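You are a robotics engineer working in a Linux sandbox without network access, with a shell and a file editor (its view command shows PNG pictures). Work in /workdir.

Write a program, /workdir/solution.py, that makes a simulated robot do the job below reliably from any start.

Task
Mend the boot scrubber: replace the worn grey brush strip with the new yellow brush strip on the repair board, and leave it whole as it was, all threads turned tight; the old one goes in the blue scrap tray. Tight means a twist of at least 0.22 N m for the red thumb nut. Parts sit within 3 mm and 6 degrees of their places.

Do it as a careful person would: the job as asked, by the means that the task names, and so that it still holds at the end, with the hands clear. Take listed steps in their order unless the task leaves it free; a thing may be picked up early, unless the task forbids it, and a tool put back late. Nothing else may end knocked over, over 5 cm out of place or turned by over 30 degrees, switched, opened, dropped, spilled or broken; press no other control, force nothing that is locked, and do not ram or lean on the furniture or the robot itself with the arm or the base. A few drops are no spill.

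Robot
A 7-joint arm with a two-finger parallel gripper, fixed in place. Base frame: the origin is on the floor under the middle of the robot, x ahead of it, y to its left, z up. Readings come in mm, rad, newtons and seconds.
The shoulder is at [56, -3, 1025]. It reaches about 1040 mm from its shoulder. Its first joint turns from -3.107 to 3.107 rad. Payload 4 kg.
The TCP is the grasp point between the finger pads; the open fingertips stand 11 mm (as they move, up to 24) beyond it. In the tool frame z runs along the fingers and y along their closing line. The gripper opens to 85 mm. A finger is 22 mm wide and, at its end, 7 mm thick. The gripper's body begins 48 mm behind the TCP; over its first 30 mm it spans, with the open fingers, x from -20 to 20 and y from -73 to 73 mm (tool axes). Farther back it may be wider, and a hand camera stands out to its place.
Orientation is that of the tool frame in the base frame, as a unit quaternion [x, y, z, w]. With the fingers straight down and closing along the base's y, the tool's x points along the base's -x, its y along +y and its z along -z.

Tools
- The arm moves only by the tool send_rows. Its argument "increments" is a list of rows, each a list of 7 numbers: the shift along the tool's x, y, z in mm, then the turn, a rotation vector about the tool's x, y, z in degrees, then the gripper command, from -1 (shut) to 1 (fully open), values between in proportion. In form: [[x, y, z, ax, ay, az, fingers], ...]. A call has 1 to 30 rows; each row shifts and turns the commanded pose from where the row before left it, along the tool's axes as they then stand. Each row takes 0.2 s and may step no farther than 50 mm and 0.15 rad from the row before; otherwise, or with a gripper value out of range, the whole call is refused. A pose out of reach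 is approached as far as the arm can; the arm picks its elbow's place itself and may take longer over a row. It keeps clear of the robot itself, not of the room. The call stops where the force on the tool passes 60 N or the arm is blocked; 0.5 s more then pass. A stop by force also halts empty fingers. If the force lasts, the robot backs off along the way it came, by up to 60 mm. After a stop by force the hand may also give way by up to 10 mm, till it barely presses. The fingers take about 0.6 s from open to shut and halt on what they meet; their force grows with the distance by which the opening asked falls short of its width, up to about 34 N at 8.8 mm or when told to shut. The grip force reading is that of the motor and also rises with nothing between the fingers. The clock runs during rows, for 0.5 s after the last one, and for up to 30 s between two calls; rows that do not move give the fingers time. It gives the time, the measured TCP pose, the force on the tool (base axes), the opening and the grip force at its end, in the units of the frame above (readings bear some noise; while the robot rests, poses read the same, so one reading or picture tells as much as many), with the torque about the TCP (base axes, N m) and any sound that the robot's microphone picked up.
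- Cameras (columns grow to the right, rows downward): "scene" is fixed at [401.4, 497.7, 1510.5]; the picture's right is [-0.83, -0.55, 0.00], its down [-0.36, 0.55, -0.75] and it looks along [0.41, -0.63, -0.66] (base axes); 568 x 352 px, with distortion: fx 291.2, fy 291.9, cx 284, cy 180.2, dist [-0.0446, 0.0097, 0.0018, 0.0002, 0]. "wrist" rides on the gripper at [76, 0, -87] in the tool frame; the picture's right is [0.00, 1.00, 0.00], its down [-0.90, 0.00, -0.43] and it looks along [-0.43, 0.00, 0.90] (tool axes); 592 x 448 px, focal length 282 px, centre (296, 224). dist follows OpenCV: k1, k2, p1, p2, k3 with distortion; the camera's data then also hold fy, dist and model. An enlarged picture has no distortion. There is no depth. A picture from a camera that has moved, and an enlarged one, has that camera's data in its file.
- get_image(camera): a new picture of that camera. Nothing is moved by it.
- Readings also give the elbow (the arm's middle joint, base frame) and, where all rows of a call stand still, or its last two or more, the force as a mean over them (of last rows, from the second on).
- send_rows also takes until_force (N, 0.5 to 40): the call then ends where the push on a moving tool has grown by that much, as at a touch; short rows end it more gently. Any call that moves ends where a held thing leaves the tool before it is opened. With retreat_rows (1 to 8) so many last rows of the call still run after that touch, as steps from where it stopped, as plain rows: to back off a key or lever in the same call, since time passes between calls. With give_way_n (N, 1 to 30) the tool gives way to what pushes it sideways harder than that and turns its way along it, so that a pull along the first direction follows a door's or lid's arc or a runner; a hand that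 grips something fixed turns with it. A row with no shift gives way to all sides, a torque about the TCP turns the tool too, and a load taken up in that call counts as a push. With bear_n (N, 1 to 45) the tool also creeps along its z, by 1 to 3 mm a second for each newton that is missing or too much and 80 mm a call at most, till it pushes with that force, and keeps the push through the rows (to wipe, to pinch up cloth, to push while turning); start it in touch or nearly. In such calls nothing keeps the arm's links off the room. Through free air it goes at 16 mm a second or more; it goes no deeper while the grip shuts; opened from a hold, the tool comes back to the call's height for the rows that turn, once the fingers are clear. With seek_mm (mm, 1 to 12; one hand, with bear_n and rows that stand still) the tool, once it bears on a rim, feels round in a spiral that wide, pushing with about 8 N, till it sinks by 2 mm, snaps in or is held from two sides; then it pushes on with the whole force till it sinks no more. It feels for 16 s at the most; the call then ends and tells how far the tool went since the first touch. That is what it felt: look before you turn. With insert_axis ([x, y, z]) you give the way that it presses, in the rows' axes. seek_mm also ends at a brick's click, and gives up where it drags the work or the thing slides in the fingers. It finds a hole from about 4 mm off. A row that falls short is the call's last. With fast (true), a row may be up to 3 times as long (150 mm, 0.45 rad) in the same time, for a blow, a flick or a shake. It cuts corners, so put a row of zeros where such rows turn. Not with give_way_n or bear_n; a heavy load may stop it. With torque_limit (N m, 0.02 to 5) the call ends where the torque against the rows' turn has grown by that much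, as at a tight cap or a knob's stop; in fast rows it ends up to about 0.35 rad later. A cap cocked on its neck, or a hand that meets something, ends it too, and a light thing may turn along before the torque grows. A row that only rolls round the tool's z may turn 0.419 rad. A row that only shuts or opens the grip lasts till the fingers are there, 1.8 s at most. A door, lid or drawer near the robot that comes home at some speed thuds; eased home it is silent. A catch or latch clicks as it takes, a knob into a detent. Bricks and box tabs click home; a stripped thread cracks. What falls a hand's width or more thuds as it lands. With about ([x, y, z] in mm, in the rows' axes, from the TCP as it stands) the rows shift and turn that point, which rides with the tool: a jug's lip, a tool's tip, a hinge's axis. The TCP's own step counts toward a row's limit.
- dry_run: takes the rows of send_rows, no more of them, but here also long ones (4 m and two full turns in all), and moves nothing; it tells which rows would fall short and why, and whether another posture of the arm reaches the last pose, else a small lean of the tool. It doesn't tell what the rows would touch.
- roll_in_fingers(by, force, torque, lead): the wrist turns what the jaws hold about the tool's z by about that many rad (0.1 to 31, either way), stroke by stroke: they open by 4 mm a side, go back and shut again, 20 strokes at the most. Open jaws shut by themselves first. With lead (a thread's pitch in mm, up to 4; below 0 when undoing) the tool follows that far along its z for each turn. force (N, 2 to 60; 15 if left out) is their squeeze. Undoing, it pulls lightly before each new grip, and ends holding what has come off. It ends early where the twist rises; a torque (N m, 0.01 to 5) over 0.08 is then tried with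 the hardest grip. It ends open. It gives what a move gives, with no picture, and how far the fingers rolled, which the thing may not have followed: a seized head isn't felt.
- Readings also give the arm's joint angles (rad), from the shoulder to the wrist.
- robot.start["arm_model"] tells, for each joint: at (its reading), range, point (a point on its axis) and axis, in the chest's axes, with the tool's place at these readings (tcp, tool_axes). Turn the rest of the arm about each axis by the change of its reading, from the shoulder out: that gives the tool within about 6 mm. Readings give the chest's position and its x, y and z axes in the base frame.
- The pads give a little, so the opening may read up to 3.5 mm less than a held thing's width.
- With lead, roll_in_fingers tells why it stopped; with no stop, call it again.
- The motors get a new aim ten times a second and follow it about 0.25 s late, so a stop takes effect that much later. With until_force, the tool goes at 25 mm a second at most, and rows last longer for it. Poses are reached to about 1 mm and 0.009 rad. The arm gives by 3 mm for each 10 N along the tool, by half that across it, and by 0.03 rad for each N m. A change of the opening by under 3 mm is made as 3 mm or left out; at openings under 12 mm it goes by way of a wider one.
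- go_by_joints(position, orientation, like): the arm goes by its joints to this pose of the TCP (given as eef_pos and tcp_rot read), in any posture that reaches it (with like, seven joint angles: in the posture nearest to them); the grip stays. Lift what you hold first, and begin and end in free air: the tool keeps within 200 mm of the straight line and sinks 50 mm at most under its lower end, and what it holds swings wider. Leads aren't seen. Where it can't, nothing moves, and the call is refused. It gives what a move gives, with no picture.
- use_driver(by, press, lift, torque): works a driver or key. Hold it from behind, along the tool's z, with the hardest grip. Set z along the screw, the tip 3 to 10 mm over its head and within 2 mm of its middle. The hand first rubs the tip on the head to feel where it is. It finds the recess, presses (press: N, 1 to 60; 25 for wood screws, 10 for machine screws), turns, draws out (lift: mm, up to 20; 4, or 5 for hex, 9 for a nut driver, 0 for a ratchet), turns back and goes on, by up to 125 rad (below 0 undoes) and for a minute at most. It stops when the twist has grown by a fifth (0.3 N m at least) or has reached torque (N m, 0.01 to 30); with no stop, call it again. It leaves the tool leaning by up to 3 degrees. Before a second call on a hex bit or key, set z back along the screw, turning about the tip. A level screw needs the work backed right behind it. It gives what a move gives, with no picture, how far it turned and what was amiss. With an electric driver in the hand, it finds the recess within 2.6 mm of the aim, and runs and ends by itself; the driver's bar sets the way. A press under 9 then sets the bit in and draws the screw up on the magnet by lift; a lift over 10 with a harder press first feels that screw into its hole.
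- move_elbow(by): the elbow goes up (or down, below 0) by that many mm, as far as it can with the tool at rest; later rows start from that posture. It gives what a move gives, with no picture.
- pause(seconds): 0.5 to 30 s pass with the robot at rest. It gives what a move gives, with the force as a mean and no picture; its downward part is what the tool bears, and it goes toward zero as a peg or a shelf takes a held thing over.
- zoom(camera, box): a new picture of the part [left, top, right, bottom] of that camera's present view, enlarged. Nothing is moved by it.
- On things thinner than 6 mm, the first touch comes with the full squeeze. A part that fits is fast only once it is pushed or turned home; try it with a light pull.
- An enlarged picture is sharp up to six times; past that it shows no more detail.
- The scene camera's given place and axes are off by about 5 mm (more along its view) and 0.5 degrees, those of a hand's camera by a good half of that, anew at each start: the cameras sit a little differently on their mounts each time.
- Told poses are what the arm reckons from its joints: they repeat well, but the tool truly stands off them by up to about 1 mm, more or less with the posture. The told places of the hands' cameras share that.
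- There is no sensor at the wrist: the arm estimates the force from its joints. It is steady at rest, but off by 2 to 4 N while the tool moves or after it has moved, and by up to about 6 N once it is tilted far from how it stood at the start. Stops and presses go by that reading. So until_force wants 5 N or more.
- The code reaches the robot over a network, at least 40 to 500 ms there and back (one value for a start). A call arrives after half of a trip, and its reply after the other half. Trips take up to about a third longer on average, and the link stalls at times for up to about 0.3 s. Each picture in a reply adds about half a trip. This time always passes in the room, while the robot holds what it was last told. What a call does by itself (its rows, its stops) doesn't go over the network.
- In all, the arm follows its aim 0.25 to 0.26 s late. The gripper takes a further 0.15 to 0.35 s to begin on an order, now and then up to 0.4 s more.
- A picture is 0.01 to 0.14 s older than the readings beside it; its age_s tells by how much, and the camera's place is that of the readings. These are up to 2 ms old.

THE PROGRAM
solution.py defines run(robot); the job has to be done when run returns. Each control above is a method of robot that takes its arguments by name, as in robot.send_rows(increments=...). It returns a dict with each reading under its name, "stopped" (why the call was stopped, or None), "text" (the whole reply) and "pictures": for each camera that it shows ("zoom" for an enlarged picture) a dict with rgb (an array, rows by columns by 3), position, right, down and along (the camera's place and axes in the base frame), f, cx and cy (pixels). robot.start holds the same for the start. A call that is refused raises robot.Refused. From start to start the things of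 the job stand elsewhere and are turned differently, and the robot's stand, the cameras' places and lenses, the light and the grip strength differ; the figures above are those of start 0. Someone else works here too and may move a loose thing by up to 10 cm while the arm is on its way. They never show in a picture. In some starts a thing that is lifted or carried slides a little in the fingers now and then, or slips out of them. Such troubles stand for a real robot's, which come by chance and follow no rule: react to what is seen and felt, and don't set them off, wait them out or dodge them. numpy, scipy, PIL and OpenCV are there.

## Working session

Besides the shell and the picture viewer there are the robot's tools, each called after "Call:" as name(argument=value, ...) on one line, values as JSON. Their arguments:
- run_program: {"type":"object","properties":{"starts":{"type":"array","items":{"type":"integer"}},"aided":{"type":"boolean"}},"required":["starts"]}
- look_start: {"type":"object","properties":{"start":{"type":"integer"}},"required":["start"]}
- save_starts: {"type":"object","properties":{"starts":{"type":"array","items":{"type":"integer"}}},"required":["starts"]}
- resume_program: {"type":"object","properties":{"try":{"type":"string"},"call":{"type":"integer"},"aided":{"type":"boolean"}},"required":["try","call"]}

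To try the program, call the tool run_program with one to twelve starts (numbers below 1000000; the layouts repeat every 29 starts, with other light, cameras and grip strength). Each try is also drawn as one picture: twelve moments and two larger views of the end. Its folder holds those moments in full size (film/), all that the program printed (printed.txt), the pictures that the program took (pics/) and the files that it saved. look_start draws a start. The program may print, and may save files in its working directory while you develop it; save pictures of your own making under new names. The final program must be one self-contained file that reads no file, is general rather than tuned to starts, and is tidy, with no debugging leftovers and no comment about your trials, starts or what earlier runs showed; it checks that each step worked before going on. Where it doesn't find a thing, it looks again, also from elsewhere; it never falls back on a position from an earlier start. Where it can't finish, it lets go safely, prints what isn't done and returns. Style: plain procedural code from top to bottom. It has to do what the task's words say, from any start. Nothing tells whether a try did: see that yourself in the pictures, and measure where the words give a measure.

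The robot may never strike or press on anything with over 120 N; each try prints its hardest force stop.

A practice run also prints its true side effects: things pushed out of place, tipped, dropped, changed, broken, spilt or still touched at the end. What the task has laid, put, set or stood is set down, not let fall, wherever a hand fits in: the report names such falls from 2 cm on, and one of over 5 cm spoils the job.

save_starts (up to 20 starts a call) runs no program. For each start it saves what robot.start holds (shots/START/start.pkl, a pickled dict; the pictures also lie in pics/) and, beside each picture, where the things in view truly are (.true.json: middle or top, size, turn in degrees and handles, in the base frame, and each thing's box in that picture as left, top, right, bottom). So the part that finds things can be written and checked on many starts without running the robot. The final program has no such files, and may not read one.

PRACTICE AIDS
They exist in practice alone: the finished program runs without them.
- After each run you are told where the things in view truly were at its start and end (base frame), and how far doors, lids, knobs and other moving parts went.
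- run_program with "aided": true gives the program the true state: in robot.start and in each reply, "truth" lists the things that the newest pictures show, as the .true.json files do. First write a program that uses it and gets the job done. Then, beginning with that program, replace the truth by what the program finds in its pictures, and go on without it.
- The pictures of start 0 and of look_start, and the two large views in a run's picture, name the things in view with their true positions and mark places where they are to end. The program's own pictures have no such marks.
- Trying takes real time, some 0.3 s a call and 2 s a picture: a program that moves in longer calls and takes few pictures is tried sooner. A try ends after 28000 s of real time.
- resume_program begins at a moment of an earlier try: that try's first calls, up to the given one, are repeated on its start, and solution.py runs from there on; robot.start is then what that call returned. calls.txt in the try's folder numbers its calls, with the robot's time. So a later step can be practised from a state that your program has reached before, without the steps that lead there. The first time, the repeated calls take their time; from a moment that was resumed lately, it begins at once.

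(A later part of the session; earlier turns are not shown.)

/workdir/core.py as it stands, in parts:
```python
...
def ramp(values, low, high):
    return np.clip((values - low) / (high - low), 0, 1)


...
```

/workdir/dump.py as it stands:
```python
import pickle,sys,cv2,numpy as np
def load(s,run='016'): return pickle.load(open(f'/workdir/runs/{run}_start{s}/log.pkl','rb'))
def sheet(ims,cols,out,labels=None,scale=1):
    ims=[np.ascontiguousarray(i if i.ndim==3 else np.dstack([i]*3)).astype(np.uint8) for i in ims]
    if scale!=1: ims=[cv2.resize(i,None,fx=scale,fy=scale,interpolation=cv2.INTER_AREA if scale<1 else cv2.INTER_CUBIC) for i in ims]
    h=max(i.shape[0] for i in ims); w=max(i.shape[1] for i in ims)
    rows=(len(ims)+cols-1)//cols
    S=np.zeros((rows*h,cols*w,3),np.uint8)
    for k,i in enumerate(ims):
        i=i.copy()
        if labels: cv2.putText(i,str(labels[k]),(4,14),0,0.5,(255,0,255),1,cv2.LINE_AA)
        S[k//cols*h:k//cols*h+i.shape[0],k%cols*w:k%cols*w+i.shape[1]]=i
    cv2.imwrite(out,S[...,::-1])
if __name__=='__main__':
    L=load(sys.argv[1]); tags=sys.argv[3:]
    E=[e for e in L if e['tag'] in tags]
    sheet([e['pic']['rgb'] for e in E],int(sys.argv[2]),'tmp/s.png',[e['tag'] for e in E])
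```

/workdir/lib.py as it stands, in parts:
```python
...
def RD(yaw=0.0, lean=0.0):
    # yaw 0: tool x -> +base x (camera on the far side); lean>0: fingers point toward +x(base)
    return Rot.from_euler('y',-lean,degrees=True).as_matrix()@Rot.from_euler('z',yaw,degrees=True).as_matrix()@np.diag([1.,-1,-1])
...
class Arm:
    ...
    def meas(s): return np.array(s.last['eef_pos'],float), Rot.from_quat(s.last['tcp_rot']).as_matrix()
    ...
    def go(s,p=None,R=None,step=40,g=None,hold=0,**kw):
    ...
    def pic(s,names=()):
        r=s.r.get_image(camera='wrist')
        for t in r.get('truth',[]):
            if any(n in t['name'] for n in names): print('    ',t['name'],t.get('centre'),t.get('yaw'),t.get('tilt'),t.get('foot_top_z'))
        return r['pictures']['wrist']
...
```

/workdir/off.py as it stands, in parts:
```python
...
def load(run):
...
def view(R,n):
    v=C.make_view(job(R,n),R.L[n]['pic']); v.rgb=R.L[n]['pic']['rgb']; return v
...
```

View /workdir/tmp/s.png

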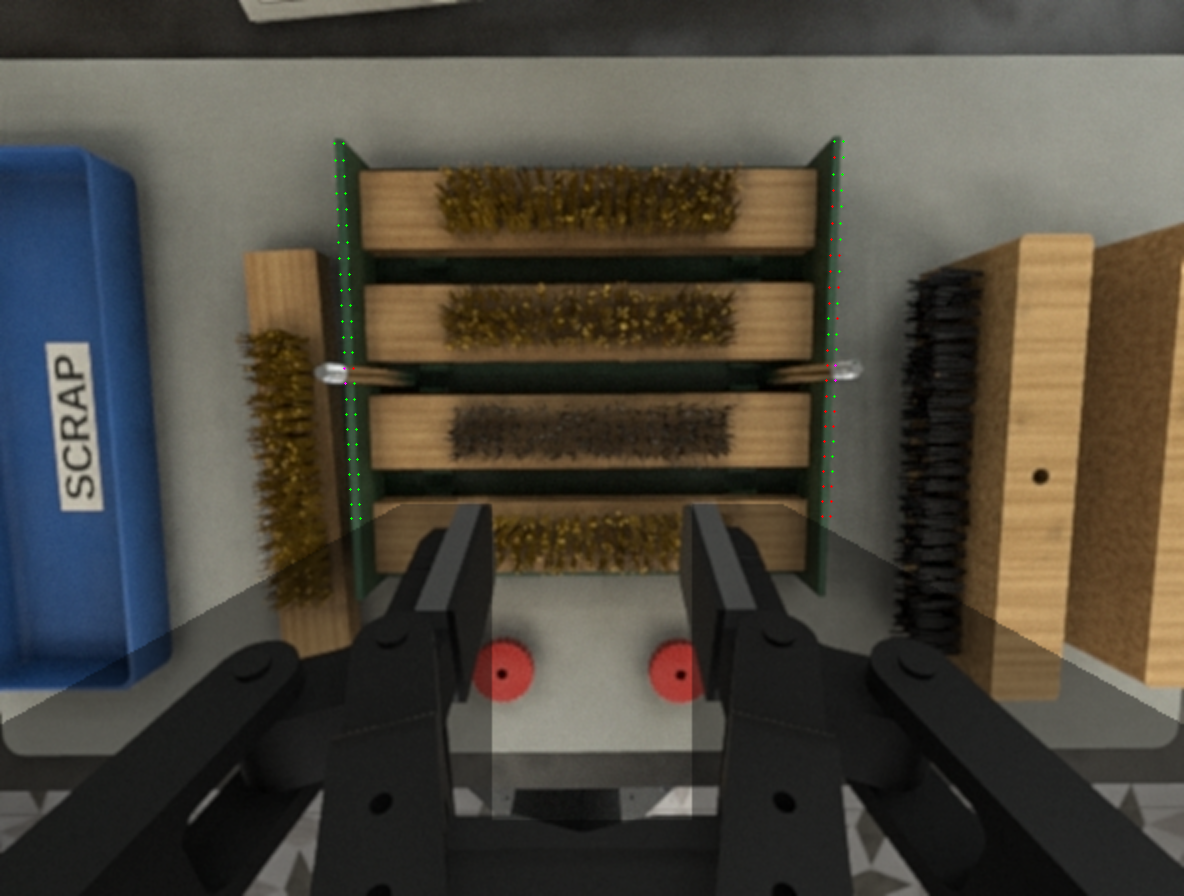

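View /workdir/tmp/s2.png

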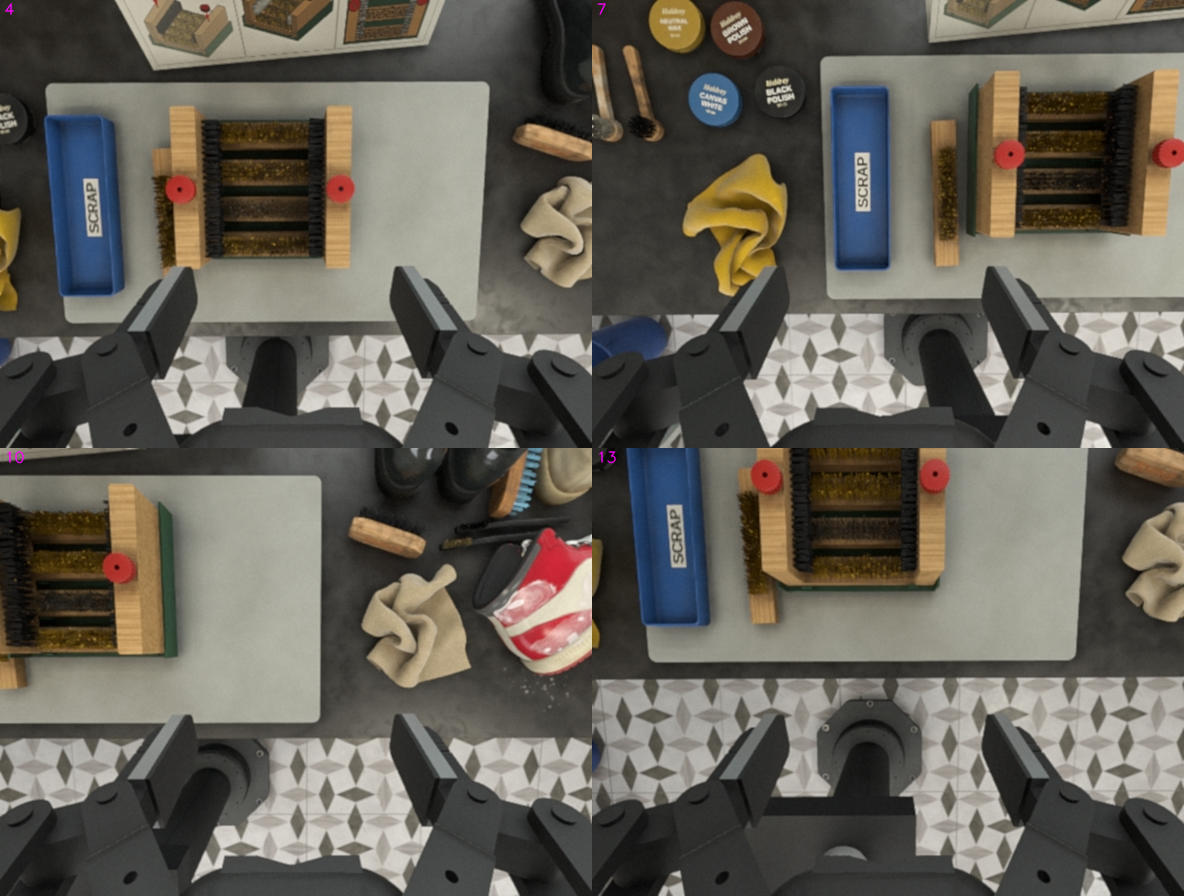

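```bash
cd /workdir && python3 -c "
from off import *
ims=[]
for s in (0,3,7):
    R=load('017_start%d'%s); R.mount=np.zeros(6)
    for n in (4,7):
        v=view(R,n)
        r,g,b=cv2.split((v.rgb/R.white).astype(np.float32)); t=r+g+b+0.15
        ims+=[v.rgb,v.layers['red']*255,C.ramp((r-2*g+b)/t,0.06,0.12)*255]
sheet(ims[:15],3,'tmp/s.png',scale=0.7)
"; cut -c1-200 runs/017_start0/trace.txt | sed -n 755,840p
```

```text
> handle left side brush put_in_seat
  > pick_up left side brush
    > reach_for left side brush
      #287 t478 n1 [0.0, 0.0, 0.0, 0.0, 0.0, 0.0] <623.8 -189.9 915.1|-90.1 -14.5 0.2> F [1.0, -1.9, -0.3] T [0.29, 0.27, -0.02] o 45.1 j7 -1.51
      choose_grasp -> <0.0 0.0 9.0|180.0 -15.0 180.0>
      #288 t482 n14 [164.8, 164.5, 30.9, 18.6, 0.2, -87.9] <608.6 -451.0 916.8|-0.3 -15.2 -0.1> F [1.9, -1.4, 0.6] T [0.24, 0.22, 0.03] o 45.1 j7 0.57
      > measure left side brush <609.8 -450.2 830.7|179.7 0.0 0.0>
        #289 zoom [0, 0, 592, 448]
        fit_edges -> (<610.1 -450.5 830.9|179.8 0.1 0.1>,1.00)
      < measure <610.1 -450.5 830.9|179.8 0.1 0.1>
         truth [610.0, -461.0, 795.0] -90.0 0 [759.0, 831.0]
      choose_grasp -> <0.0 0.0 9.0|180.0 -15.0 180.0>
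      #290 t483 n2 [1.8, -0.5, -0.8, 0.1, -0.2, -0.1] <611.0 -450.9 918.1|-0.4 -14.9 0.4> F [1.6, -1.3, 0.5] T [0.22, 0.14, 0.1] o 45.1 j7 0.57
      > lower <610.1 -450.5 861.9|-0.2 -15.0 180.0>
        #291 t486 n13 [-15.4, -0.2, 54.1, -0.3, 0.1, -0.2] <609.3 -450.9 861.3|-0.4 -15.1 0.0> F [-1.0, -2.9, 0.9] T [0.38, -0.14, 0.12] o 45.1 j7 0.55
      < lower -0.58
      > measure left side brush <610.1 -450.5 830.9|179.8 0.0 0.0>
        #292 zoom [0, 0, 592, 448]
        fit_edges -> (<609.8 -450.6 830.6|179.8 0.3 -0.0>,1.00)
      < measure <609.8 -450.6 830.6|179.8 0.3 -0.0>
         truth [610.0, -461.0, 795.0] -90.0 0 [759.0, 831.0]
      > settle <609.8 -450.6 861.6|-0.2 -15.0 180.0> 0.50
        #293 t487 n2 [0.6, -0.3, -0.2, -0.0, -0.1, -0.2] <610.1 -450.4 862.4|0.0 -14.9 -0.2> F [-1.3, -3.0, 0.5] T [0.42, -0.22, 0.12] o 45.1 j7 0.56
        #294 t488 n2 [-0.5, 0.2, 0.7, 0.2, 0.1, 0.2] <610.2 -450.3 861.4|0.0 -14.9 -0.2> F [-1.5, -3.2, 0.5] T [0.41, -0.26, 0.14] o 45.1 j7 0.56
      > lower <609.8 -450.6 839.6|-0.2 -15.0 180.0>
        #295 t490 n6 [-6.0, 0.2, 21.0, 0.2, 0.1, 0.2] <609.1 -450.7 839.6|-0.5 -15.3 0.1> F [-2.8, -3.4, -1.1] T [0.46, -0.46, 0.15] o 45.1 j7 0.55
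      < lower -0.00
      > measure left side brush <609.8 -450.6 830.6|179.8 0.0 0.0>
        #296 zoom [0, 0, 592, 448]
        fit_edges -> (<609.9 -450.6 830.7|179.8 0.3 -0.0>,1.00)
      < measure <609.9 -450.6 830.7|179.8 0.3 -0.0>
         truth [610.0, -461.0, 795.0] -90.0 0 [759.0, 831.0]
    #297 t492 n1 [0.0, 0.0, 0.0, 0.0, 0.0, 0.0] <609.0 -450.7 839.8|-0.5 -15.2 0.1> F [-3.6, -3.3, -1.1] T [0.48, -0.68, 0.18] o 30.0 j7 0.55
    #298 t495 n12 [32.8, -0.1, -120.9, 0.0, 0.0, 0.0] <609.9 -451.1 964.8|-0.5 -15.3 0.2> F [2.3, -0.2, -5.2] T [0.11, 0.17, -0.05] o 30.0 j7 0.58
    > measure left side brush <610.8 -451.1 955.7|179.6 0.4 -0.2> [20.0, 20.0, 20.0, 0.3, 10.0, 0.5]
      #299 zoom [0, 0, 592, 448]
      fit_edges -> (<609.9 -451.0 955.5|179.7 0.5 -0.2>,1.00)
    < measure <609.9 -451.0 955.5|179.7 0.5 -0.2>
       truth [610.0, -461.0, 920.0] -90.0 0 [884.0, 956.0]
  > put_in_seat left side brush
    > sight_frame left side brush
      #300 t498 n11 [37.8, -297.0, 10.5, -0.1, -0.5, -0.3] <650.0 -154.1 965.1|-0.2 -14.5 0.1> F [0.5, -2.4, -2.0] T [0.48, 0.03, 0.1] o 30.0 j7 0.01
      > measure left side brush <649.9 -154.0 955.8|180.0 -0.4 -0.1> [20.0, 20.0, 20.0, 0.3, 10.0, 0.5]
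        #301 zoom [0, 0, 592, 448]
        fit_edges -> (<650.2 -154.0 955.8|-179.9 -0.4 -0.2>,0.96)
      < measure <650.2 -154.0 955.8|-179.9 -0.4 -0.2>
         truth [650.0, -165.0, 920.0] -90.0 1 [883.0, 957.0]
      > measure_frame 
        #302 zoom [0, 0, 592, 448]
        fit_edges -> (<651.1 -188.7 760.0|-0.2 0.0 0.0>,0.60)
      < measure_frame True
    #303 t499 n4 [0.7, -60.4, 0.4, -0.2, 0.4, 0.3] <651.2 -93.7 964.9|-0.2 -14.7 -0.1> F [0.8, -2.5, -3.3] T [0.33, 0.11, 0.08] o 30.0 j7 -0.12
    > slide_home left side brush (0,0,0,0,0,0)
      > lower <651.1 -93.7 957.3|-0.5 -14.9 180.0>
        #304 t500 n3 [-2.0, 0.0, 7.3, -0.0, 0.2, 0.3] <650.5 -94.0 957.0|-0.6 -14.9 -0.0> F [0.2, -1.6, -3.3] T [0.25, 0.06, 0.01] o 30.0 j7 -0.13
      < lower -0.32
      > measure left side brush <650.8 -94.0 947.7|179.7 0.1 0.0> [20.0, 20.0, 20.0, 0.3, 10.0, 0.5]
        #305 zoom [0, 0, 592, 448]
        fit_edges -> (<651.1 -94.1 948.0|179.6 0.1 0.0>,1.00)
      < measure <651.1 -94.1 948.0|179.6 0.1 0.0>
         truth [651.0, -105.0, 912.0] -90.0 0 [876.0, 949.0]
      > lower <650.8 -93.5 950.6|-0.4 -14.9 180.0>
        #306 t502 n3 [-1.4, -0.5, 6.3, 0.0, -0.1, -0.2] <650.9 -93.3 950.5|-0.6 -14.9 -0.0> F [0.5, -2.0, -3.6] T [0.28, -0.02, 0.12] o 30.0 j7 -0.14
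      < lower -0.06
      > settle <650.8 -93.5 950.6|-0.4 -14.9 180.0> 0.30
      > lower <650.8 -93.5 892.1|-0.4 -14.9 180.0>
        #307 t504 n13 [-15.1, 0.2, 56.5, 0.0, -0.1, -0.2] <650.8 -94.0 932.0|-0.6 -14.9 -0.0> F [-0.3, -2.5, -3.9] T [0.34, -0.13, 0.14] o 30.0 j7 -0.15 stopped in row 6: the force on the tool changed
        #308 t504 n9 [-10.3, -0.5, 38.6, 0.0, -0.1, -0.2] <650.8 -94.0 931.4|-0.6 -14.9 -0.0> F [0.4, -2.1, -4.9] T [0.3, -0.1, 0.12] o 30.0 j7 -0.14 stopped in row 2: the force on the tool changed by
      < lower 39.34
    < slide_home False
    > sight_frame left side brush
      #309 t506 n4 [8.7, 0.0, -32.5, 0.0, 0.0, 0.0] <650.6 -94.0 965.4|-0.6 -15.1 -0.0> F [0.6, -1.8, -5.1] T [0.34, -0.05, -0.02] o 30.0 j7 -0.12
      #310 t507 n3 [0.4, 59.5, 0.6, 0.0, -0.2, -0.2] <651.1 -153.1 964.8|-0.1 -14.9 -0.2> F [0.4, -1.5, -4.0] T [0.33, 0.04, 0.06] o 30.0 j7 0.01
      > measure left side brush <651.7 -153.2 955.8|-179.9 0.1 0.2> [20.0, 20.0, 20.0, 0.3, 10.0, 0.5]
        #311 zoom [0, 0, 592, 448]
        fit_edges -> (<651.4 -153.0 955.6|-179.9 -0.4 0.2>,0.96)
      < measure <651.4 -153.0 955.6|-179.9 -0.4 0.2>
         truth [651.0, -164.0, 920.0] -90.0 1 [883.0, 957.0]
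      > measure_frame 
        #312 zoom [0, 0, 592, 448]
        fit_edges -> (<651.0 -188.6 760.0|-0.2 0.0 0.0>,0.57)
      < measure_frame False
      > find_frame 
        #313 t509 n4 [-47.8, 35.5, -14.4, 0.2, 5.1, 0.1] <601.1 -188.7 965.6|-0.3 -19.8 0.2> F [1.2, -1.0, -3.0] T [0.2, 0.11, 0.02] o 30.0 j7 0.11
        #314 zoom [0, 0, 592, 448]
        search -> (<653.1 -190.7 786.0|-0.2 0.0 0.0>,0.69)Traceback (most recent call last):
  File "<string>", line 7, in <module>
    v=view(R,n)
  File "/workdir/off.py", line 22, in view
    v=C.make_view(job(R,n),R.L[n]['pic']); v.rgb=R.L[n]['pic']['rgb']; return v
                  ~~~^^^^^
  File "/workdir/off.py", line 20, in job
    e=R.L[n]; return SimpleNamespace(white=R.white,mount=R.mount,reply=e['reply'],held=None)
      ~~~^^^
KeyError: 7
```

View /workdir/tmp/s.png

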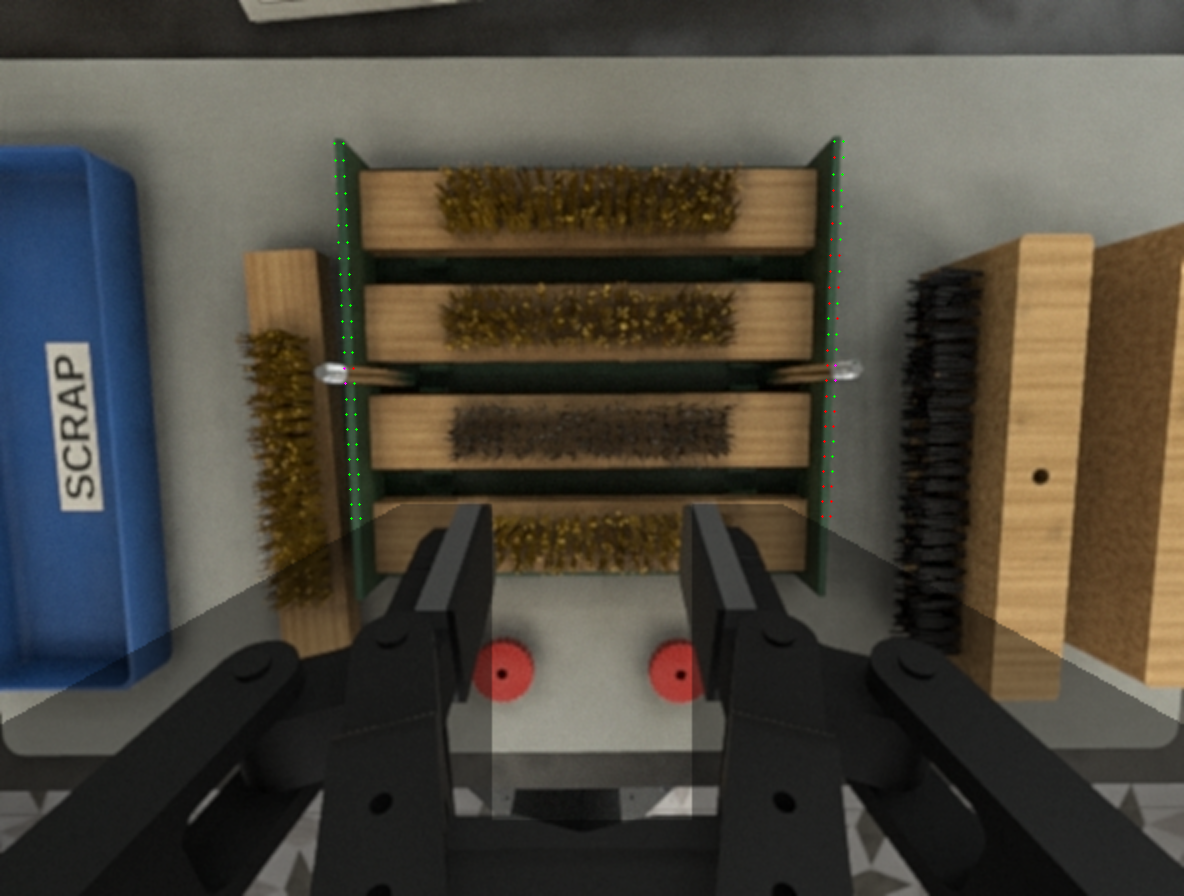

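```bash
cd /workdir && python3 -c "
from off import *
ims=[]
for s in (0,3,7):
    R=load('017_start%d'%s); R.mount=np.zeros(6)
    for n in (4,7):
        if n not in R.L or R.L[n]['pic']['f']>300: continue
        v=view(R,n)
        r,g,b=cv2.split((v.rgb/R.white).astype(np.float32)); t=r+g+b+0.15
        ims+=[v.rgb,v.layers['red']*255,C.ramp((r-2*g+b)/t,0.06,0.12)*255]
sheet(ims[:12],3,'tmp/s.png',scale=0.6)
"; for s in 0 7; do grep -n "mount" runs/017_start$s/trace.txt; grep -A2 "> measure_frame" runs/017_start$s/trace.txt | grep -v "^--" | grep -v measure_frame | paste - - | tr -s ' '; done; grep -n "stopped" runs/017_start0/calls.txt | tail -8 | cut -c1-400
```

```text
15:  mount [0.0, 0.0, 0.0, 0.0, 0.0, 0.0] <1136.8 -527.3 271.7|0.9 0.0 0.0>
79:  mount [-0.76, -1.32, 3.56, 0.06, -0.11, 0.15] <650.3 -189.9 760.0|0.0 0.0 0.0>
 #228 zoom [0, 0, 592, 448]	 fit_edges -> (<650.3 -189.0 760.0|-0.1 0.0 0.0>,0.66)
 #267 zoom [0, 0, 592, 448]	 fit_edges -> (<650.7 -189.2 760.0|0.0 0.0 0.0>,1.00)
 #302 zoom [0, 0, 592, 448]	 fit_edges -> (<651.1 -188.7 760.0|-0.2 0.0 0.0>,0.60)
 #312 zoom [0, 0, 592, 448]	 fit_edges -> (<651.0 -188.6 760.0|-0.2 0.0 0.0>,0.57)
 #315 zoom [0, 0, 592, 448]	 fit_edges -> (<651.1 -188.9 760.0|-0.2 0.0 -0.0>,0.75)
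 #318 zoom [0, 0, 592, 448]	 fit_edges -> (<651.1 -188.4 760.0|-0.3 0.0 0.0>,0.66)
 #333 zoom [0, 0, 592, 448]	 fit_edges -> (<651.0 -188.7 760.0|-0.2 0.0 0.0>,0.57)
 #336 zoom [0, 0, 592, 448]	 fit_edges -> (<650.5 -189.0 760.0|-0.1 0.0 -0.0>,0.75)
 #339 zoom [0, 0, 592, 448]	 fit_edges -> (<650.9 -188.7 760.0|-0.2 0.0 0.0>,0.56)
 #342 zoom [0, 0, 592, 448]	 fit_edges -> (<650.8 -189.3 760.0|-0.1 0.0 0.0>,0.77)
 #345 zoom [0, 0, 592, 448]	 fit_edges -> (<651.1 -188.5 760.0|-0.2 0.0 0.0>,0.55)
 #348 zoom [0, 0, 592, 448]	 fit_edges -> (<651.2 -189.2 760.0|-0.2 0.0 0.0>,0.78)
65:  mount [-3.06, 0.65, 0.74, -0.02, -0.03, -0.01] <750.3 -90.4 761.0|-0.0 0.0 0.0>
1206:    #452 t754 n11 [0.0, 0.0, 0.7, 0.0, 0.0, 240.0] <749.5 -185.0 885.6|76.2 0.3 -0.2> F [2.2, -2.0, 1.0] T [0.16, 0.32, -0.11] o 32.9 j7 1.63 stopped in row 2: the torque grew by the amount asked; the commanded p
1220:    #459 t762 n21 [0.0, 0.0, 0.0, 0.0, 0.0, 60.0] <750.2 -184.9 886.0|10.8 -0.7 -0.4> F [2.4, -2.0, -1.1] T [0.18, 0.13, -0.14] o 32.9 j7 0.50 stopped in row 3: the torque grew by the amount asked; the commanded p
1409:    #539 t923 n11 [0.0, 0.0, 0.7, 0.0, 0.0, 240.0] <750.1 4.9 885.2|108.0 -0.1 -0.1> F [0.6, -1.6, 1.0] T [0.36, 0.18, -0.1] o 33.9 j7 1.72 stopped in row 2: the torque grew by the amount asked; the commanded p
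1423:    #546 t931 n21 [0.0, 0.0, 0.0, 0.0, 0.0, 60.0] <750.3 4.8 884.1|19.1 0.3 0.1> F [-0.8, -1.0, -0.3] T [-0.15, -0.06, -0.04] o 33.2 j7 0.41 stopped in row 5: the torque grew by the amount asked; the commanded p
 #232 zoom [0, 0, 592, 448]	 fit_edges -> (<750.2 -90.1 761.0|-0.1 0.0 0.0>,0.57)
 #235 zoom [0, 0, 592, 448]	 fit_edges -> (<750.3 -90.1 761.0|-0.2 0.0 0.0>,0.55)
 #238 zoom [0, 0, 592, 448]	 fit_edges -> (<752.3 -90.6 761.0|-0.0 -0.0 0.0>,0.81)
 #240 zoom [0, 0, 592, 448]	 fit_edges -> (<752.3 -90.6 761.0|-0.1 -0.0 0.0>,0.71)
 #293 zoom [0, 0, 592, 448]	 fit_edges -> (<749.6 -89.8 761.0|0.0 -0.0 0.0>,0.99)
 #329 zoom [0, 0, 592, 448]	 fit_edges -> (<750.2 -90.0 761.0|-0.1 0.0 0.0>,0.71)
 #356 zoom [0, 0, 592, 448]	 fit_edges -> (<749.9 -90.1 761.0|0.0 0.0 0.0>,0.96)
```

View /workdir/tmp/s.png

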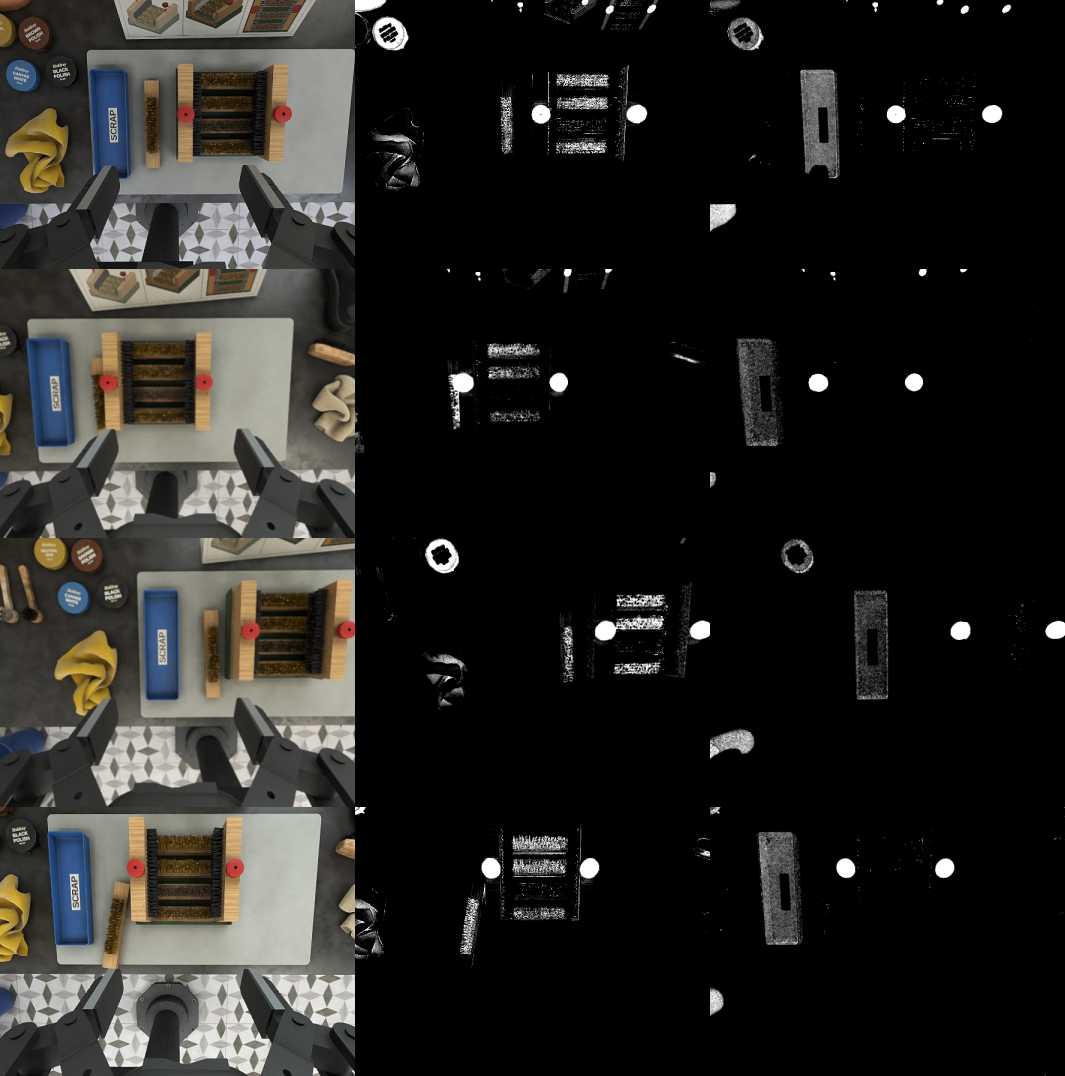

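```bash
cd /workdir && sed -n 304,310p runs/017_start0/calls.txt | cut -c1-300; cut -c1-200 runs/017_start0/trace.txt | sed -n 1,24p;  cut -c1-200 runs/017_start0/trace.txt | sed -n 840,900p | grep -v "measure\|fit_edges\|zoom"; cat lib.py | head -80
```

```text
304 500.4 s send_rows
305 500.4 s zoom
306 501.7 s send_rows
307 503.5 s send_rows
308 504.5 s send_rows
309 505.9 s send_rows
310 507.1 s send_rows
> take_stock 
  > survey 
    #1 t1 n1 [0.0, 0.0, 0.0, 0.0, 0.0, 0.0] <359.1 113.0 1152.3|179.9 0.0 0.0> F [0.0, 0.0, 0.0] T [0.0, 0.02, -0.01] o 85.2 j7 2.52
    #2 t9 n1 [0, 0, 0, 0, 0, 0] <599.9 -79.5 1099.9|0.1 -20.0 -0.1> F [0.6, -0.6, -0.3] T [0.04, 0.01, 0.08] o 85.2 j7 0.17
    #3 get_image 
    #4 zoom [0, 0, 592, 448]
  > calibrate 
    #5 t14 n30 [154.4, 325.5, 795.3, -16.2, 26.7, 22.5] <903.7 -380.0 764.2|-15.6 -38.3 -2.5> F [-10.4, 5.5, 19.5] T [0.86, -0.29, 0.72] o 85.9 j7 0.19 out of reach, approached as far as the arm can: 
    #6 t15 n5 [-2.0, 25.2, 114.8, -1.3, 4.0, 3.0] <904.8 -379.9 763.9|-15.6 -38.5 -2.5> F [-12.9, 7.5, 22.7] T [0.84, -0.3, 0.68] o 85.9 j7 0.19 out of reach, approached as far as the arm can: row 1 (
    > measure right thumb nut <1138.4 -622.3 387.0|0.9 0.0 0.0>
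      #7 zoom [323, 99, 423, 175]
      search -> (<1126.4 -634.3 387.0|0.0 0.0 0.0>,-0.43)
      fit_edges -> (<1126.4 -634.3 387.0|0.0 0.0 0.0>,0.00)
  < calibrate False
  mount [0.0, 0.0, 0.0, 0.0, 0.0, 0.0] <1136.8 -527.3 271.7|0.9 0.0 0.0>
  > survey 
    #8 t16 n1 [0.0, 0.0, 0.0, 0.0, 0.0, 0.0] <904.8 -379.9 763.9|-15.6 -38.5 -2.5> F [-12.8, 7.5, 22.6] T [0.86, -0.3, 0.69] o 85.9 j7 0.19
    #9 t20 n1 [0, 0, 0, 0, 0, 0] <599.6 -80.3 1100.2|0.0 -20.0 0.0> F [-0.7, 0.0, -1.6] T [-0.03, -0.26, -0.06] o 85.2 j7 0.18
    #10 get_image 
    #11 zoom [0, 0, 592, 448]
  > calibrate 
    #12 t23 n10 [28.4, 189.7, 181.2, -9.1, 1.9, 24.2] <651.3 -286.3 940.7|-25.9 -21.9 0.1> F [1.0, -1.8, -1.2] T [0.05, 0.05, 0.23] o 85.2 j7 0.05
    > measure right thumb nut <650.6 -286.3 871.2|0.1 0.0 0.0>
      #13 zoom [246, 228, 347, 304]
        search -> (<653.1 -190.7 786.0|-0.2 0.0 0.0>,0.69)
      #316 t511 n4 [46.8, -34.9, 16.2, -0.2, -4.4, 0.2] <650.9 -153.4 964.2|-0.6 -15.3 -0.2> F [0.0, -1.2, -5.5] T [0.25, -0.16, 0.07] o 30.0 j7 -0.00
         truth [651.0, -164.0, 919.0] -91.0 0 [883.0, 956.0]
    #319 t512 n3 [-0.2, -59.6, -1.0, 0.2, 0.1, -0.2] <650.4 -94.1 965.4|-0.4 -15.3 0.0> F [1.8, -1.8, -3.6] T [0.26, 0.23, 0.02] o 30.0 j7 -0.11
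    > slide_home left side brush (0,0,0,0,0,0)
      > lower <651.0 -93.7 957.0|-0.4 -15.4 -180.0>
        #320 t513 n3 [-1.6, -0.4, 8.3, -0.1, 0.1, 0.0] <651.9 -93.5 957.1|-0.4 -15.2 0.0> F [1.4, -1.1, -3.5] T [0.25, 0.2, 0.05] o 30.0 j7 -0.11
      < lower 0.11
         truth [652.0, -104.0, 912.0] -90.0 0 [875.0, 949.0]
      > lower <650.9 -93.5 950.7|-0.5 -15.3 -180.0>
        #322 t514 n3 [-2.6, -0.0, 5.9, -0.1, 0.1, 0.2] <650.8 -94.4 950.9|-0.4 -15.9 0.0> F [1.3, -0.4, -3.3] T [0.03, 0.15, 0.04] o 30.0 j7 -0.12
      < lower 0.21
      > settle <650.9 -93.5 950.7|-0.5 -15.3 -180.0> 0.30
        #323 t515 n2 [0.0, -0.9, 0.2, -0.1, -0.5, 0.2] <651.0 -92.9 950.4|-0.8 -15.2 0.1> F [0.6, 0.4, -3.1] T [-0.06, 0.08, -0.03] o 30.0 j7 -0.13
        #324 t516 n2 [-0.0, 0.6, -0.3, 0.0, 0.1, -0.3] <651.0 -93.3 950.4|-0.4 -15.2 0.2> F [0.2, 0.1, -2.8] T [-0.07, 0.03, -0.02] o 30.0 j7 -0.12
        #325 t517 n2 [-0.0, 0.2, -0.3, -0.2, 0.1, 0.1] <650.8 -93.0 951.6|-0.3 -15.4 -0.2> F [0.6, -0.6, -2.9] T [0.04, 0.08, 0.0] o 30.0 j7 -0.12
        #326 t518 n2 [-0.1, 0.5, 0.9, 0.2, -0.1, 0.2] <650.8 -94.6 950.1|-0.8 -15.4 -0.2> F [0.2, 0.2, -2.7] T [0.02, 0.05, -0.02] o 30.0 j7 -0.13
        #327 t519 n2 [0.2, -1.1, -0.6, 0.3, -0.1, -0.3] <651.1 -92.8 950.8|-0.4 -15.1 0.3> F [-0.2, -0.1, -2.5] T [0.06, 0.02, 0.0] o 30.0 j7 -0.11
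      > lower <650.9 -93.5 892.2|-0.5 -15.3 -180.0>
        #328 t520 n13 [-15.5, 0.9, 56.5, -0.3, 0.3, 0.1] <651.2 -92.7 947.0|-0.4 -15.1 0.3> F [-0.8, -0.5, -1.7] T [0.09, -0.05, 0.04] o 30.0 j7 -0.12 stopped in row 3: the force on the tool changed b
        #329 t522 n12 [-14.6, 0.9, 52.8, -0.3, 0.3, 0.1] <650.8 -92.6 947.0|-0.4 -15.3 0.2> F [-1.3, -1.0, -1.8] T [0.19, -0.1, 0.03] o 30.0 j7 -0.12 stopped in row 3: the force on the tool changed by
      < lower 54.81
    < slide_home False
    > sight_frame left side brush
      #330 t523 n3 [4.8, -0.1, -17.4, 0.0, 0.0, 0.0] <650.8 -92.9 965.0|-0.4 -15.4 0.2> F [-1.2, -3.3, -5.3] T [0.46, -0.29, 0.06] o 30.0 j7 -0.10
      #331 t524 n4 [0.3, 60.6, -0.1, -0.2, -0.1, 0.1] <650.4 -153.7 964.8|-0.8 -15.3 0.2> F [-0.8, -1.8, -2.5] T [0.31, -0.09, 0.11] o 30.0 j7 0.02
         truth [651.0, -164.0, 920.0] -91.0 1 [883.0, 957.0]
      > find_frame 
        #334 t526 n4 [-46.8, 35.0, -14.5, -0.1, 4.7, -0.6] <601.5 -188.8 965.4|-0.3 -20.0 -0.1> F [0.5, -0.3, -3.1] T [0.1, 0.07, 0.04] o 30.0 j7 0.13
        search -> (<653.1 -192.4 786.0|-0.3 0.0 0.0>,0.69)
      #337 t527 n3 [45.7, -35.1, 16.0, 0.1, -4.5, -0.1] <649.6 -153.1 964.3|0.2 -15.7 -0.3> F [0.1, -1.1, -3.8] T [0.19, -0.11, 0.1] o 30.0 j7 0.02
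import numpy as np, cv2
from scipy.spatial.transform import Rotation as Rot
def RD(yaw=0.0, lean=0.0):
    # yaw 0: tool x -> +base x (camera on the far side); lean>0: fingers point toward +x(base)
    return Rot.from_euler('y',-lean,degrees=True).as_matrix()@Rot.from_euler('z',yaw,degrees=True).as_matrix()@np.diag([1.,-1,-1])
def G(mm): return float(np.clip(mm/42.5-1,-1,1))
class Arm:
    def __init__(s,robot):
        s.r=robot; s.last=robot.start; s.sync(); s.g=-1.0 if s.last['grasp_force']>10 else G(s.last['opening'])
    def meas(s): return np.array(s.last['eef_pos'],float), Rot.from_quat(s.last['tcp_rot']).as_matrix()
    def sync(s): s.p,s.R=s.meas()
    def home(s,p=(550,-90,1050),R=None):
        R=RD() if R is None else R
        s.last=s.r.go_by_joints(position=list(p),orientation=Rot.from_matrix(R).as_quat().tolist(),like=[0,0.6,0,1.2,0,1.3,0]); s.p=np.array(p,float); s.R=R; s.show('home')
    def rows(s,p,R,step=40,ang=0.13,g=None):
        if g is None: g=s.g
        p=np.array(p,float)
        rv=Rot.from_matrix(s.R.T@R).as_rotvec()
        n=max(1,int(np.ceil(np.linalg.norm(p-s.p)/step)),int(np.ceil(np.linalg.norm(rv)/ang)))
        out=[];Rc=s.R.copy();dR=Rot.from_rotvec(rv/n).as_matrix()
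        for i in range(n):
            out.append([*map(float,Rc.T@(p-s.p)/n),*map(float,np.degrees(rv/n)),float(g)]);Rc=Rc@dR
        return out
    def go(s,p=None,R=None,step=40,g=None,hold=0,**kw):
        if R is None: R=s.R
        p=s.p if p is None else np.array(p,float)
        if g is not None: s.g=g
        rows=s.rows(p,R,step)+[[0,0,0,0,0,0,s.g]]*hold
        for i in range(0,len(rows),30):
            s.last=s.r.send_rows(increments=rows[i:i+30],**kw)
            if s.last['stopped']: break
        if s.last['stopped']:
            d=p-s.p; n=np.linalg.norm(d)
            if n>0: d=d/n; s.p=s.p+d*((s.meas()[0]-s.p)@d)
        else: s.p,s.R=p,R
        s.show('go %s'%np.round(p,1))
        return s.last
    def show(s,tag):
        l=s.last
        ex=[x for x in l['text'].split('\n') if not x.startswith(('time','eef','tcp','force','ft_','opening','grasp','joint','elbow','chest'))]
        print(tag,'t',l['time'],'pos',l['eef_pos'],'q',l['tcp_rot'],'F',l['force'],'T',l['ft_torque'],'open',l['opening'],l['grasp_force'],ex)
    def roll(s,**kw):
        s.last=s.r.roll_in_fingers(**kw); s.sync(); s.show('roll %s'%kw); return s.last
    def pic(s,names=()):
        r=s.r.get_image(camera='wrist')
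        for t in r.get('truth',[]):
            if any(n in t['name'] for n in names): print('    ',t['name'],t.get('centre'),t.get('yaw'),t.get('tilt'),t.get('foot_top_z'))
        return r['pictures']['wrist']
    def spin(s,deg,dz=0.0,g=None,pre=0,step=23.5,**kw):
        # deg>0: clockwise from above (tighten); dz along tool z
        if g is not None: s.g=g
        n=max(1,int(np.ceil(abs(deg)/step)))
        rows=[[0,0,0,0,0,0,s.g]]*pre+[[0,0,dz/n,0,0,deg/n,s.g]]*n
        s.last=s.r.send_rows(increments=rows,**kw)
        f=1.0
        if s.last['stopped']:
            a=np.degrees(Rot.from_matrix(s.R.T@s.meas()[1]).as_rotvec()[2]); f=((a*np.sign(deg)+10)%360-10)/abs(deg)
        s.p=s.p+s.R[:,2]*dz*f; s.R=s.R@Rot.from_euler('z',deg*f,degrees=True).as_matrix()
        s.show('spin %.1f'%(deg*f)); print('      j7',s.last['joint angles'][6]); return s.last
```

```bash
cd /workdir && cat > tmp/exp1.py <<'EOF'
def run(robot):
    a=Arm(robot)
    p=a.p.copy()
    for z in (944,940,936,933,930,927,924,920,915,910,905,900):
        a.go([p[0],p[1],z],step=2,hold=2)
        if z in (930,915): a.pic(['side brush','frame'])
        if abs(a.last['force'][2])>15: break
    a.go([p[0],p[1],965],step=10)
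    a.go([p[0],p[1]-60,965],step=10)
    robot.get_image(camera='wrist')
    robot.zoom(camera='wrist',box=[150,150,298,262])
    a.go([p[0],p[1]-35,955],step=10)
    robot.get_image(camera='wrist')
    robot.zoom(camera='wrist',box=[170,170,318,282])
    robot.zoom(camera='scene',box=[200,100,400,250])
EOF
cat lib.py tmp/exp1.py > solution.py
```

```text
(no output)
```

Call:
resume_program(try="017_start0", call=306, aided=true)

```text
start 0: the program ran to its end; ended at 514 s after 14 calls; force stops 0; side effects: bs side0 is still touched; picture: runs/018_start0/film.png
truly, at the start (base frame, mm): yellow brush strip middle [569.0, -190.0, 786.0], turned -90.0 degrees; yellow brush strip middle [625.0, -15.0, 778.0], turned 0.0 degrees; yellow brush strip middle [677.0, -190.0, 786.0], turned -90.0 degrees; yellow brush strip middle [731.0, -190.0, 786.0], turned -90.0 degrees; black side brush middle [650.0, -105.0, 821.0], turned -90.0 degrees; black side brush middle [650.0, -275.0, 821.0], turned 90.0 degrees; red thumb nut middle [650.0, -95.0, 865.0], turned -90.0 degrees; red thumb nut middle [650.0, -285.0, 865.0], turned -90.0 degrees; worn grey brush strip middle [623.0, -190.0, 785.0], turned -90.0 degrees; scrap tray top [625.0, 88.0, 763.0], turned -90.0 degrees
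truly, at the end (base frame, mm): yellow brush strip middle [569.0, -190.0, 786.0], turned -90.0 degrees; yellow brush strip middle [624.0, -190.0, 786.0], turned -90.0 degrees; yellow brush strip middle [678.0, -190.0, 786.0], turned -90.0 degrees; yellow brush strip middle [731.0, -190.0, 786.0], turned -90.0 degrees; black side brush middle [651.0, -140.0, 912.0], turned -91.0 degrees; black side brush middle [607.0, -371.0, 795.0], turned 90.0 degrees; red thumb nut middle [491.0, -143.0, 767.0], turned 141.0 degrees; red thumb nut middle [490.0, -238.0, 767.0], turned 56.0 degrees; worn grey brush strip middle [626.0, 88.0, 781.0], turned 0.0 degrees; scrap tray top [625.0, 88.0, 763.0], turned -90.0 degrees; boot scrubber frame middle [650.0, -190.0, 813.0], turned -90.0 degrees; repair board middle [625.0, -190.0, 754.0], turned -90.0 degrees; blue scrap tray middle [625.0, 88.0, 774.0], turned -90.0 degrees; boot scrubber leaflet middle [988.0, -164.0, 883.0], turned -79.0 degrees; black polish lid middle [760.0, 210.0, 764.0], turned -80.0 degrees
go [650.8 -93.4 944. ] t 503.4 pos [651.5, -93.2, 947.1] q [0.991, -0.005, 0.131, 0.002] F [-0.7, -2.5, 2.1] T [0.31, 0.09, 0.15] open 30.0 33.8 ['mean force: [-0.79, -2.47, 1.87]']
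go [650.8 -93.4 940. ] t 504.8 pos [651.6, -93.1, 947.1] q [0.991, -0.004, 0.131, 0.002] F [-1.9, -2.4, 6.3] T [0.33, 0.2, 0.11] open 30.0 33.7 ['mean force: [-1.94, -2.4, 6.26]']
go [650.8 -93.4 936. ] t 506.2 pos [652.9, -93.1, 946.8] q [0.991, -0.004, 0.134, 0.002] F [-1.2, -2.8, 10.8] T [0.38, 0.07, 0.13] open 30.0 34.0 ['mean force: [-1.42, -2.73, 10.82]']
go [650.8 -93.4 933. ] t 507.5 pos [653.2, -93.0, 946.6] q [0.991, -0.005, 0.137, 0.003] F [-0.4, -2.7, 14.4] T [0.42, 0.06, 0.14] open 30.0 33.8 ['mean force: [-0.53, -2.74, 14.37]']
go [650.8 -93.4 930. ] t 508.9 pos [654.6, -92.9, 946.1] q [0.99, -0.004, 0.14, 0.003] F [0.7, -2.8, 16.2] T [0.42, 0.02, 0.17] open 30.0 33.1 ['mean force: [0.45, -2.71, 16.27]']
     black side brush [654.0, -104.0, 902.0] -90.0 3 [860.0, 944.0]
     black side brush [607.0, -371.0, 795.0] 90.0 0 [759.0, 831.0]
     boot scrubber frame [650.0, -190.0, 813.0] -90.0 0 [759.0, 866.0]
go [650.8 -93.4 965. ] t 510.4 pos [651.2, -93.2, 966.1] q [0.991, -0.004, 0.131, 0.001] F [-0.7, -2.4, -6.0] T [0.43, -0.32, 0.09] open 30.0 34.0 []
go [ 650.8 -153.4  965. ] t 512.1 pos [651.2, -153.3, 965.8] q [0.991, -0.005, 0.131, 0.001] F [0.8, -1.3, -4.1] T [0.2, 0.14, -0.05] open 30.0 33.7 []
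go [ 650.8 -128.4  955. ] t 513.5 pos [651.8, -129.2, 956.3] q [0.991, -0.005, 0.131, 0.002] F [1.8, -1.4, -3.7] T [0.23, 0.38, 0.05] open 30.0 33.9 []
```

```bash
cd /workdir && ls runs/018_start0/pics; python3 -c "
from dump import *
import glob
fs=sorted(glob.glob('runs/018_start0/pics/*.png'))[-6:]
sheet([cv2.imread(f)[...,::-1] for f in fs],2,'tmp/s.png',[f.split('/')[-1] for f in fs])"
```

```text
356_wrist.json
356_wrist.png
359_wrist.json
359_wrist.png
360_zoom.json
360_zoom.png
362_wrist.json
362_wrist.png
363_zoom.json
363_zoom.png
364_zoom.json
364_zoom.png
```

View /workdir/tmp/s.png

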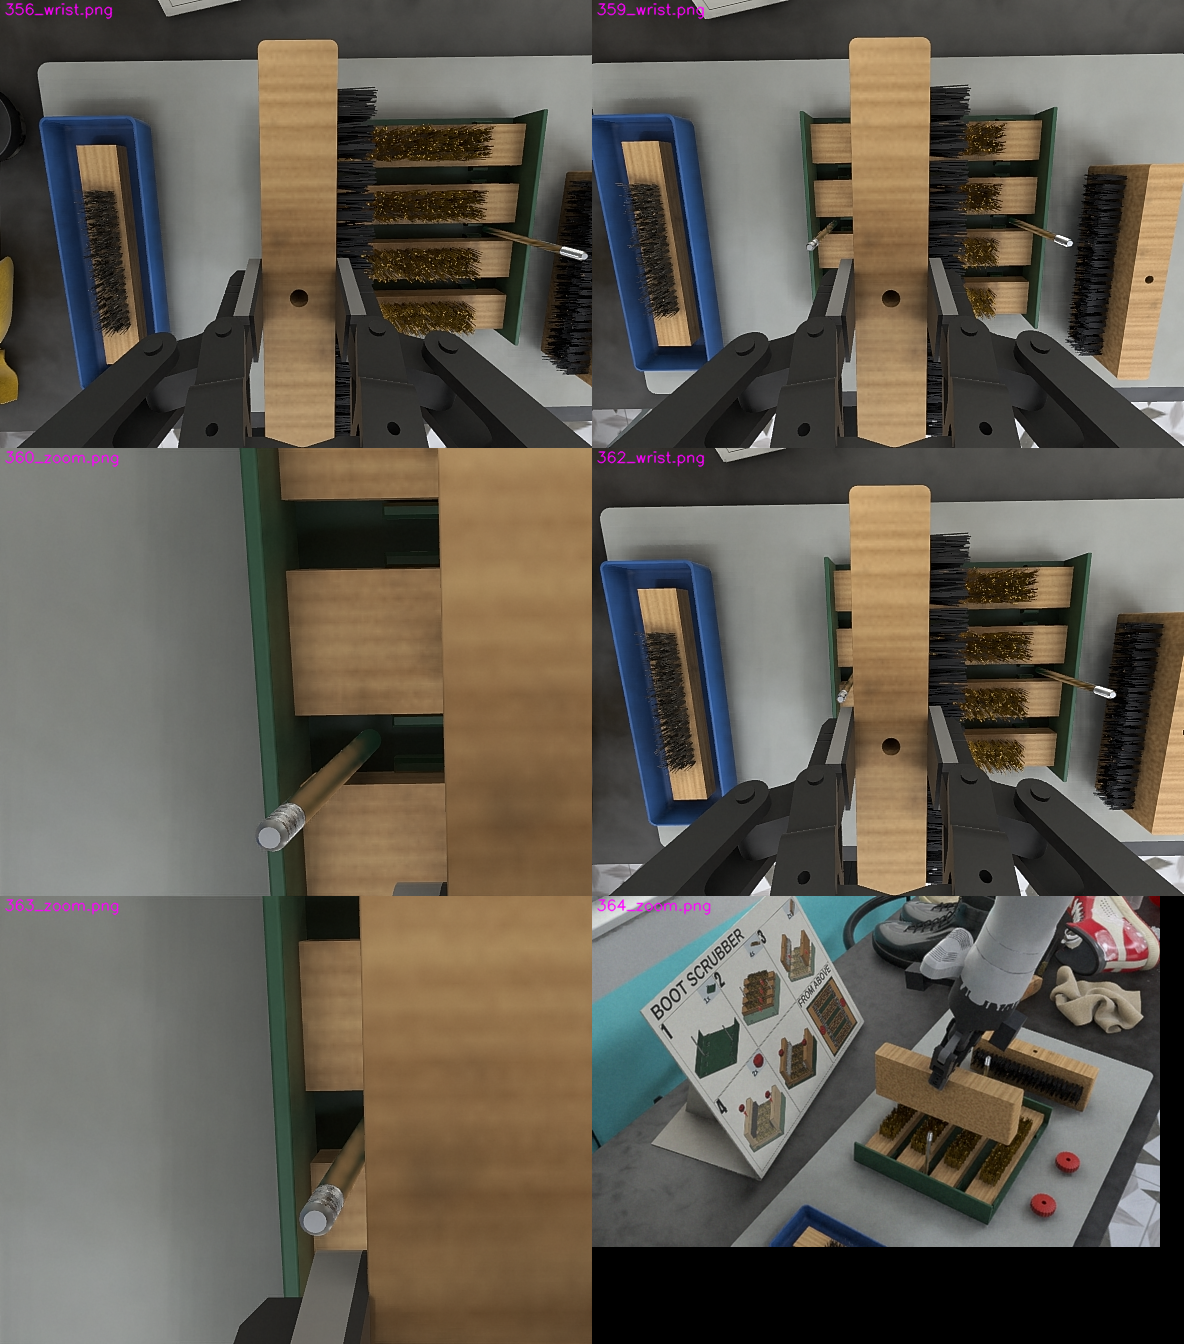

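```bash
cd /workdir && cat > tmp/exp1.py <<'EOF'
def run(robot):
    a=Arm(robot)
    def short(s,tag):
        l=s.last; e=Rot.from_matrix(s.meas()[1]@np.diag([1,-1,-1])).as_euler('ZYX',degrees=True)
        print(tag,l['eef_pos'],np.round(e,1),'F',l['force'],(l['stopped'] or '')[:150])
    Arm.show=short
    a.go([650,-95,960],R=RD(0,15),step=5)
    for dx,dy in ((0,0),(0.8,1.0),(0,1.4),(1.4,0),(-1,-1),(0,-1.4),(-1.4,0)):
        print('---',dx,dy)
        a.go([650+dx,-95+dy,960],step=5)
        a.go([650+dx,-95+dy,950],step=5,until_force=8)
        a.go([650+dx,-95+dy,893],step=5,until_force=8)
        if a.last['stopped'] and a.last['eef_pos'][2]<944:
            z=a.last['eef_pos'][2]
            for k in range(1,5): a.go([650+dx,-95+dy,z-3*k],step=3,hold=2)
        a.go([650+dx,-95+dy,960],step=5)
EOF
cat lib.py tmp/exp1.py > solution.py
```

```text
(no output)
```

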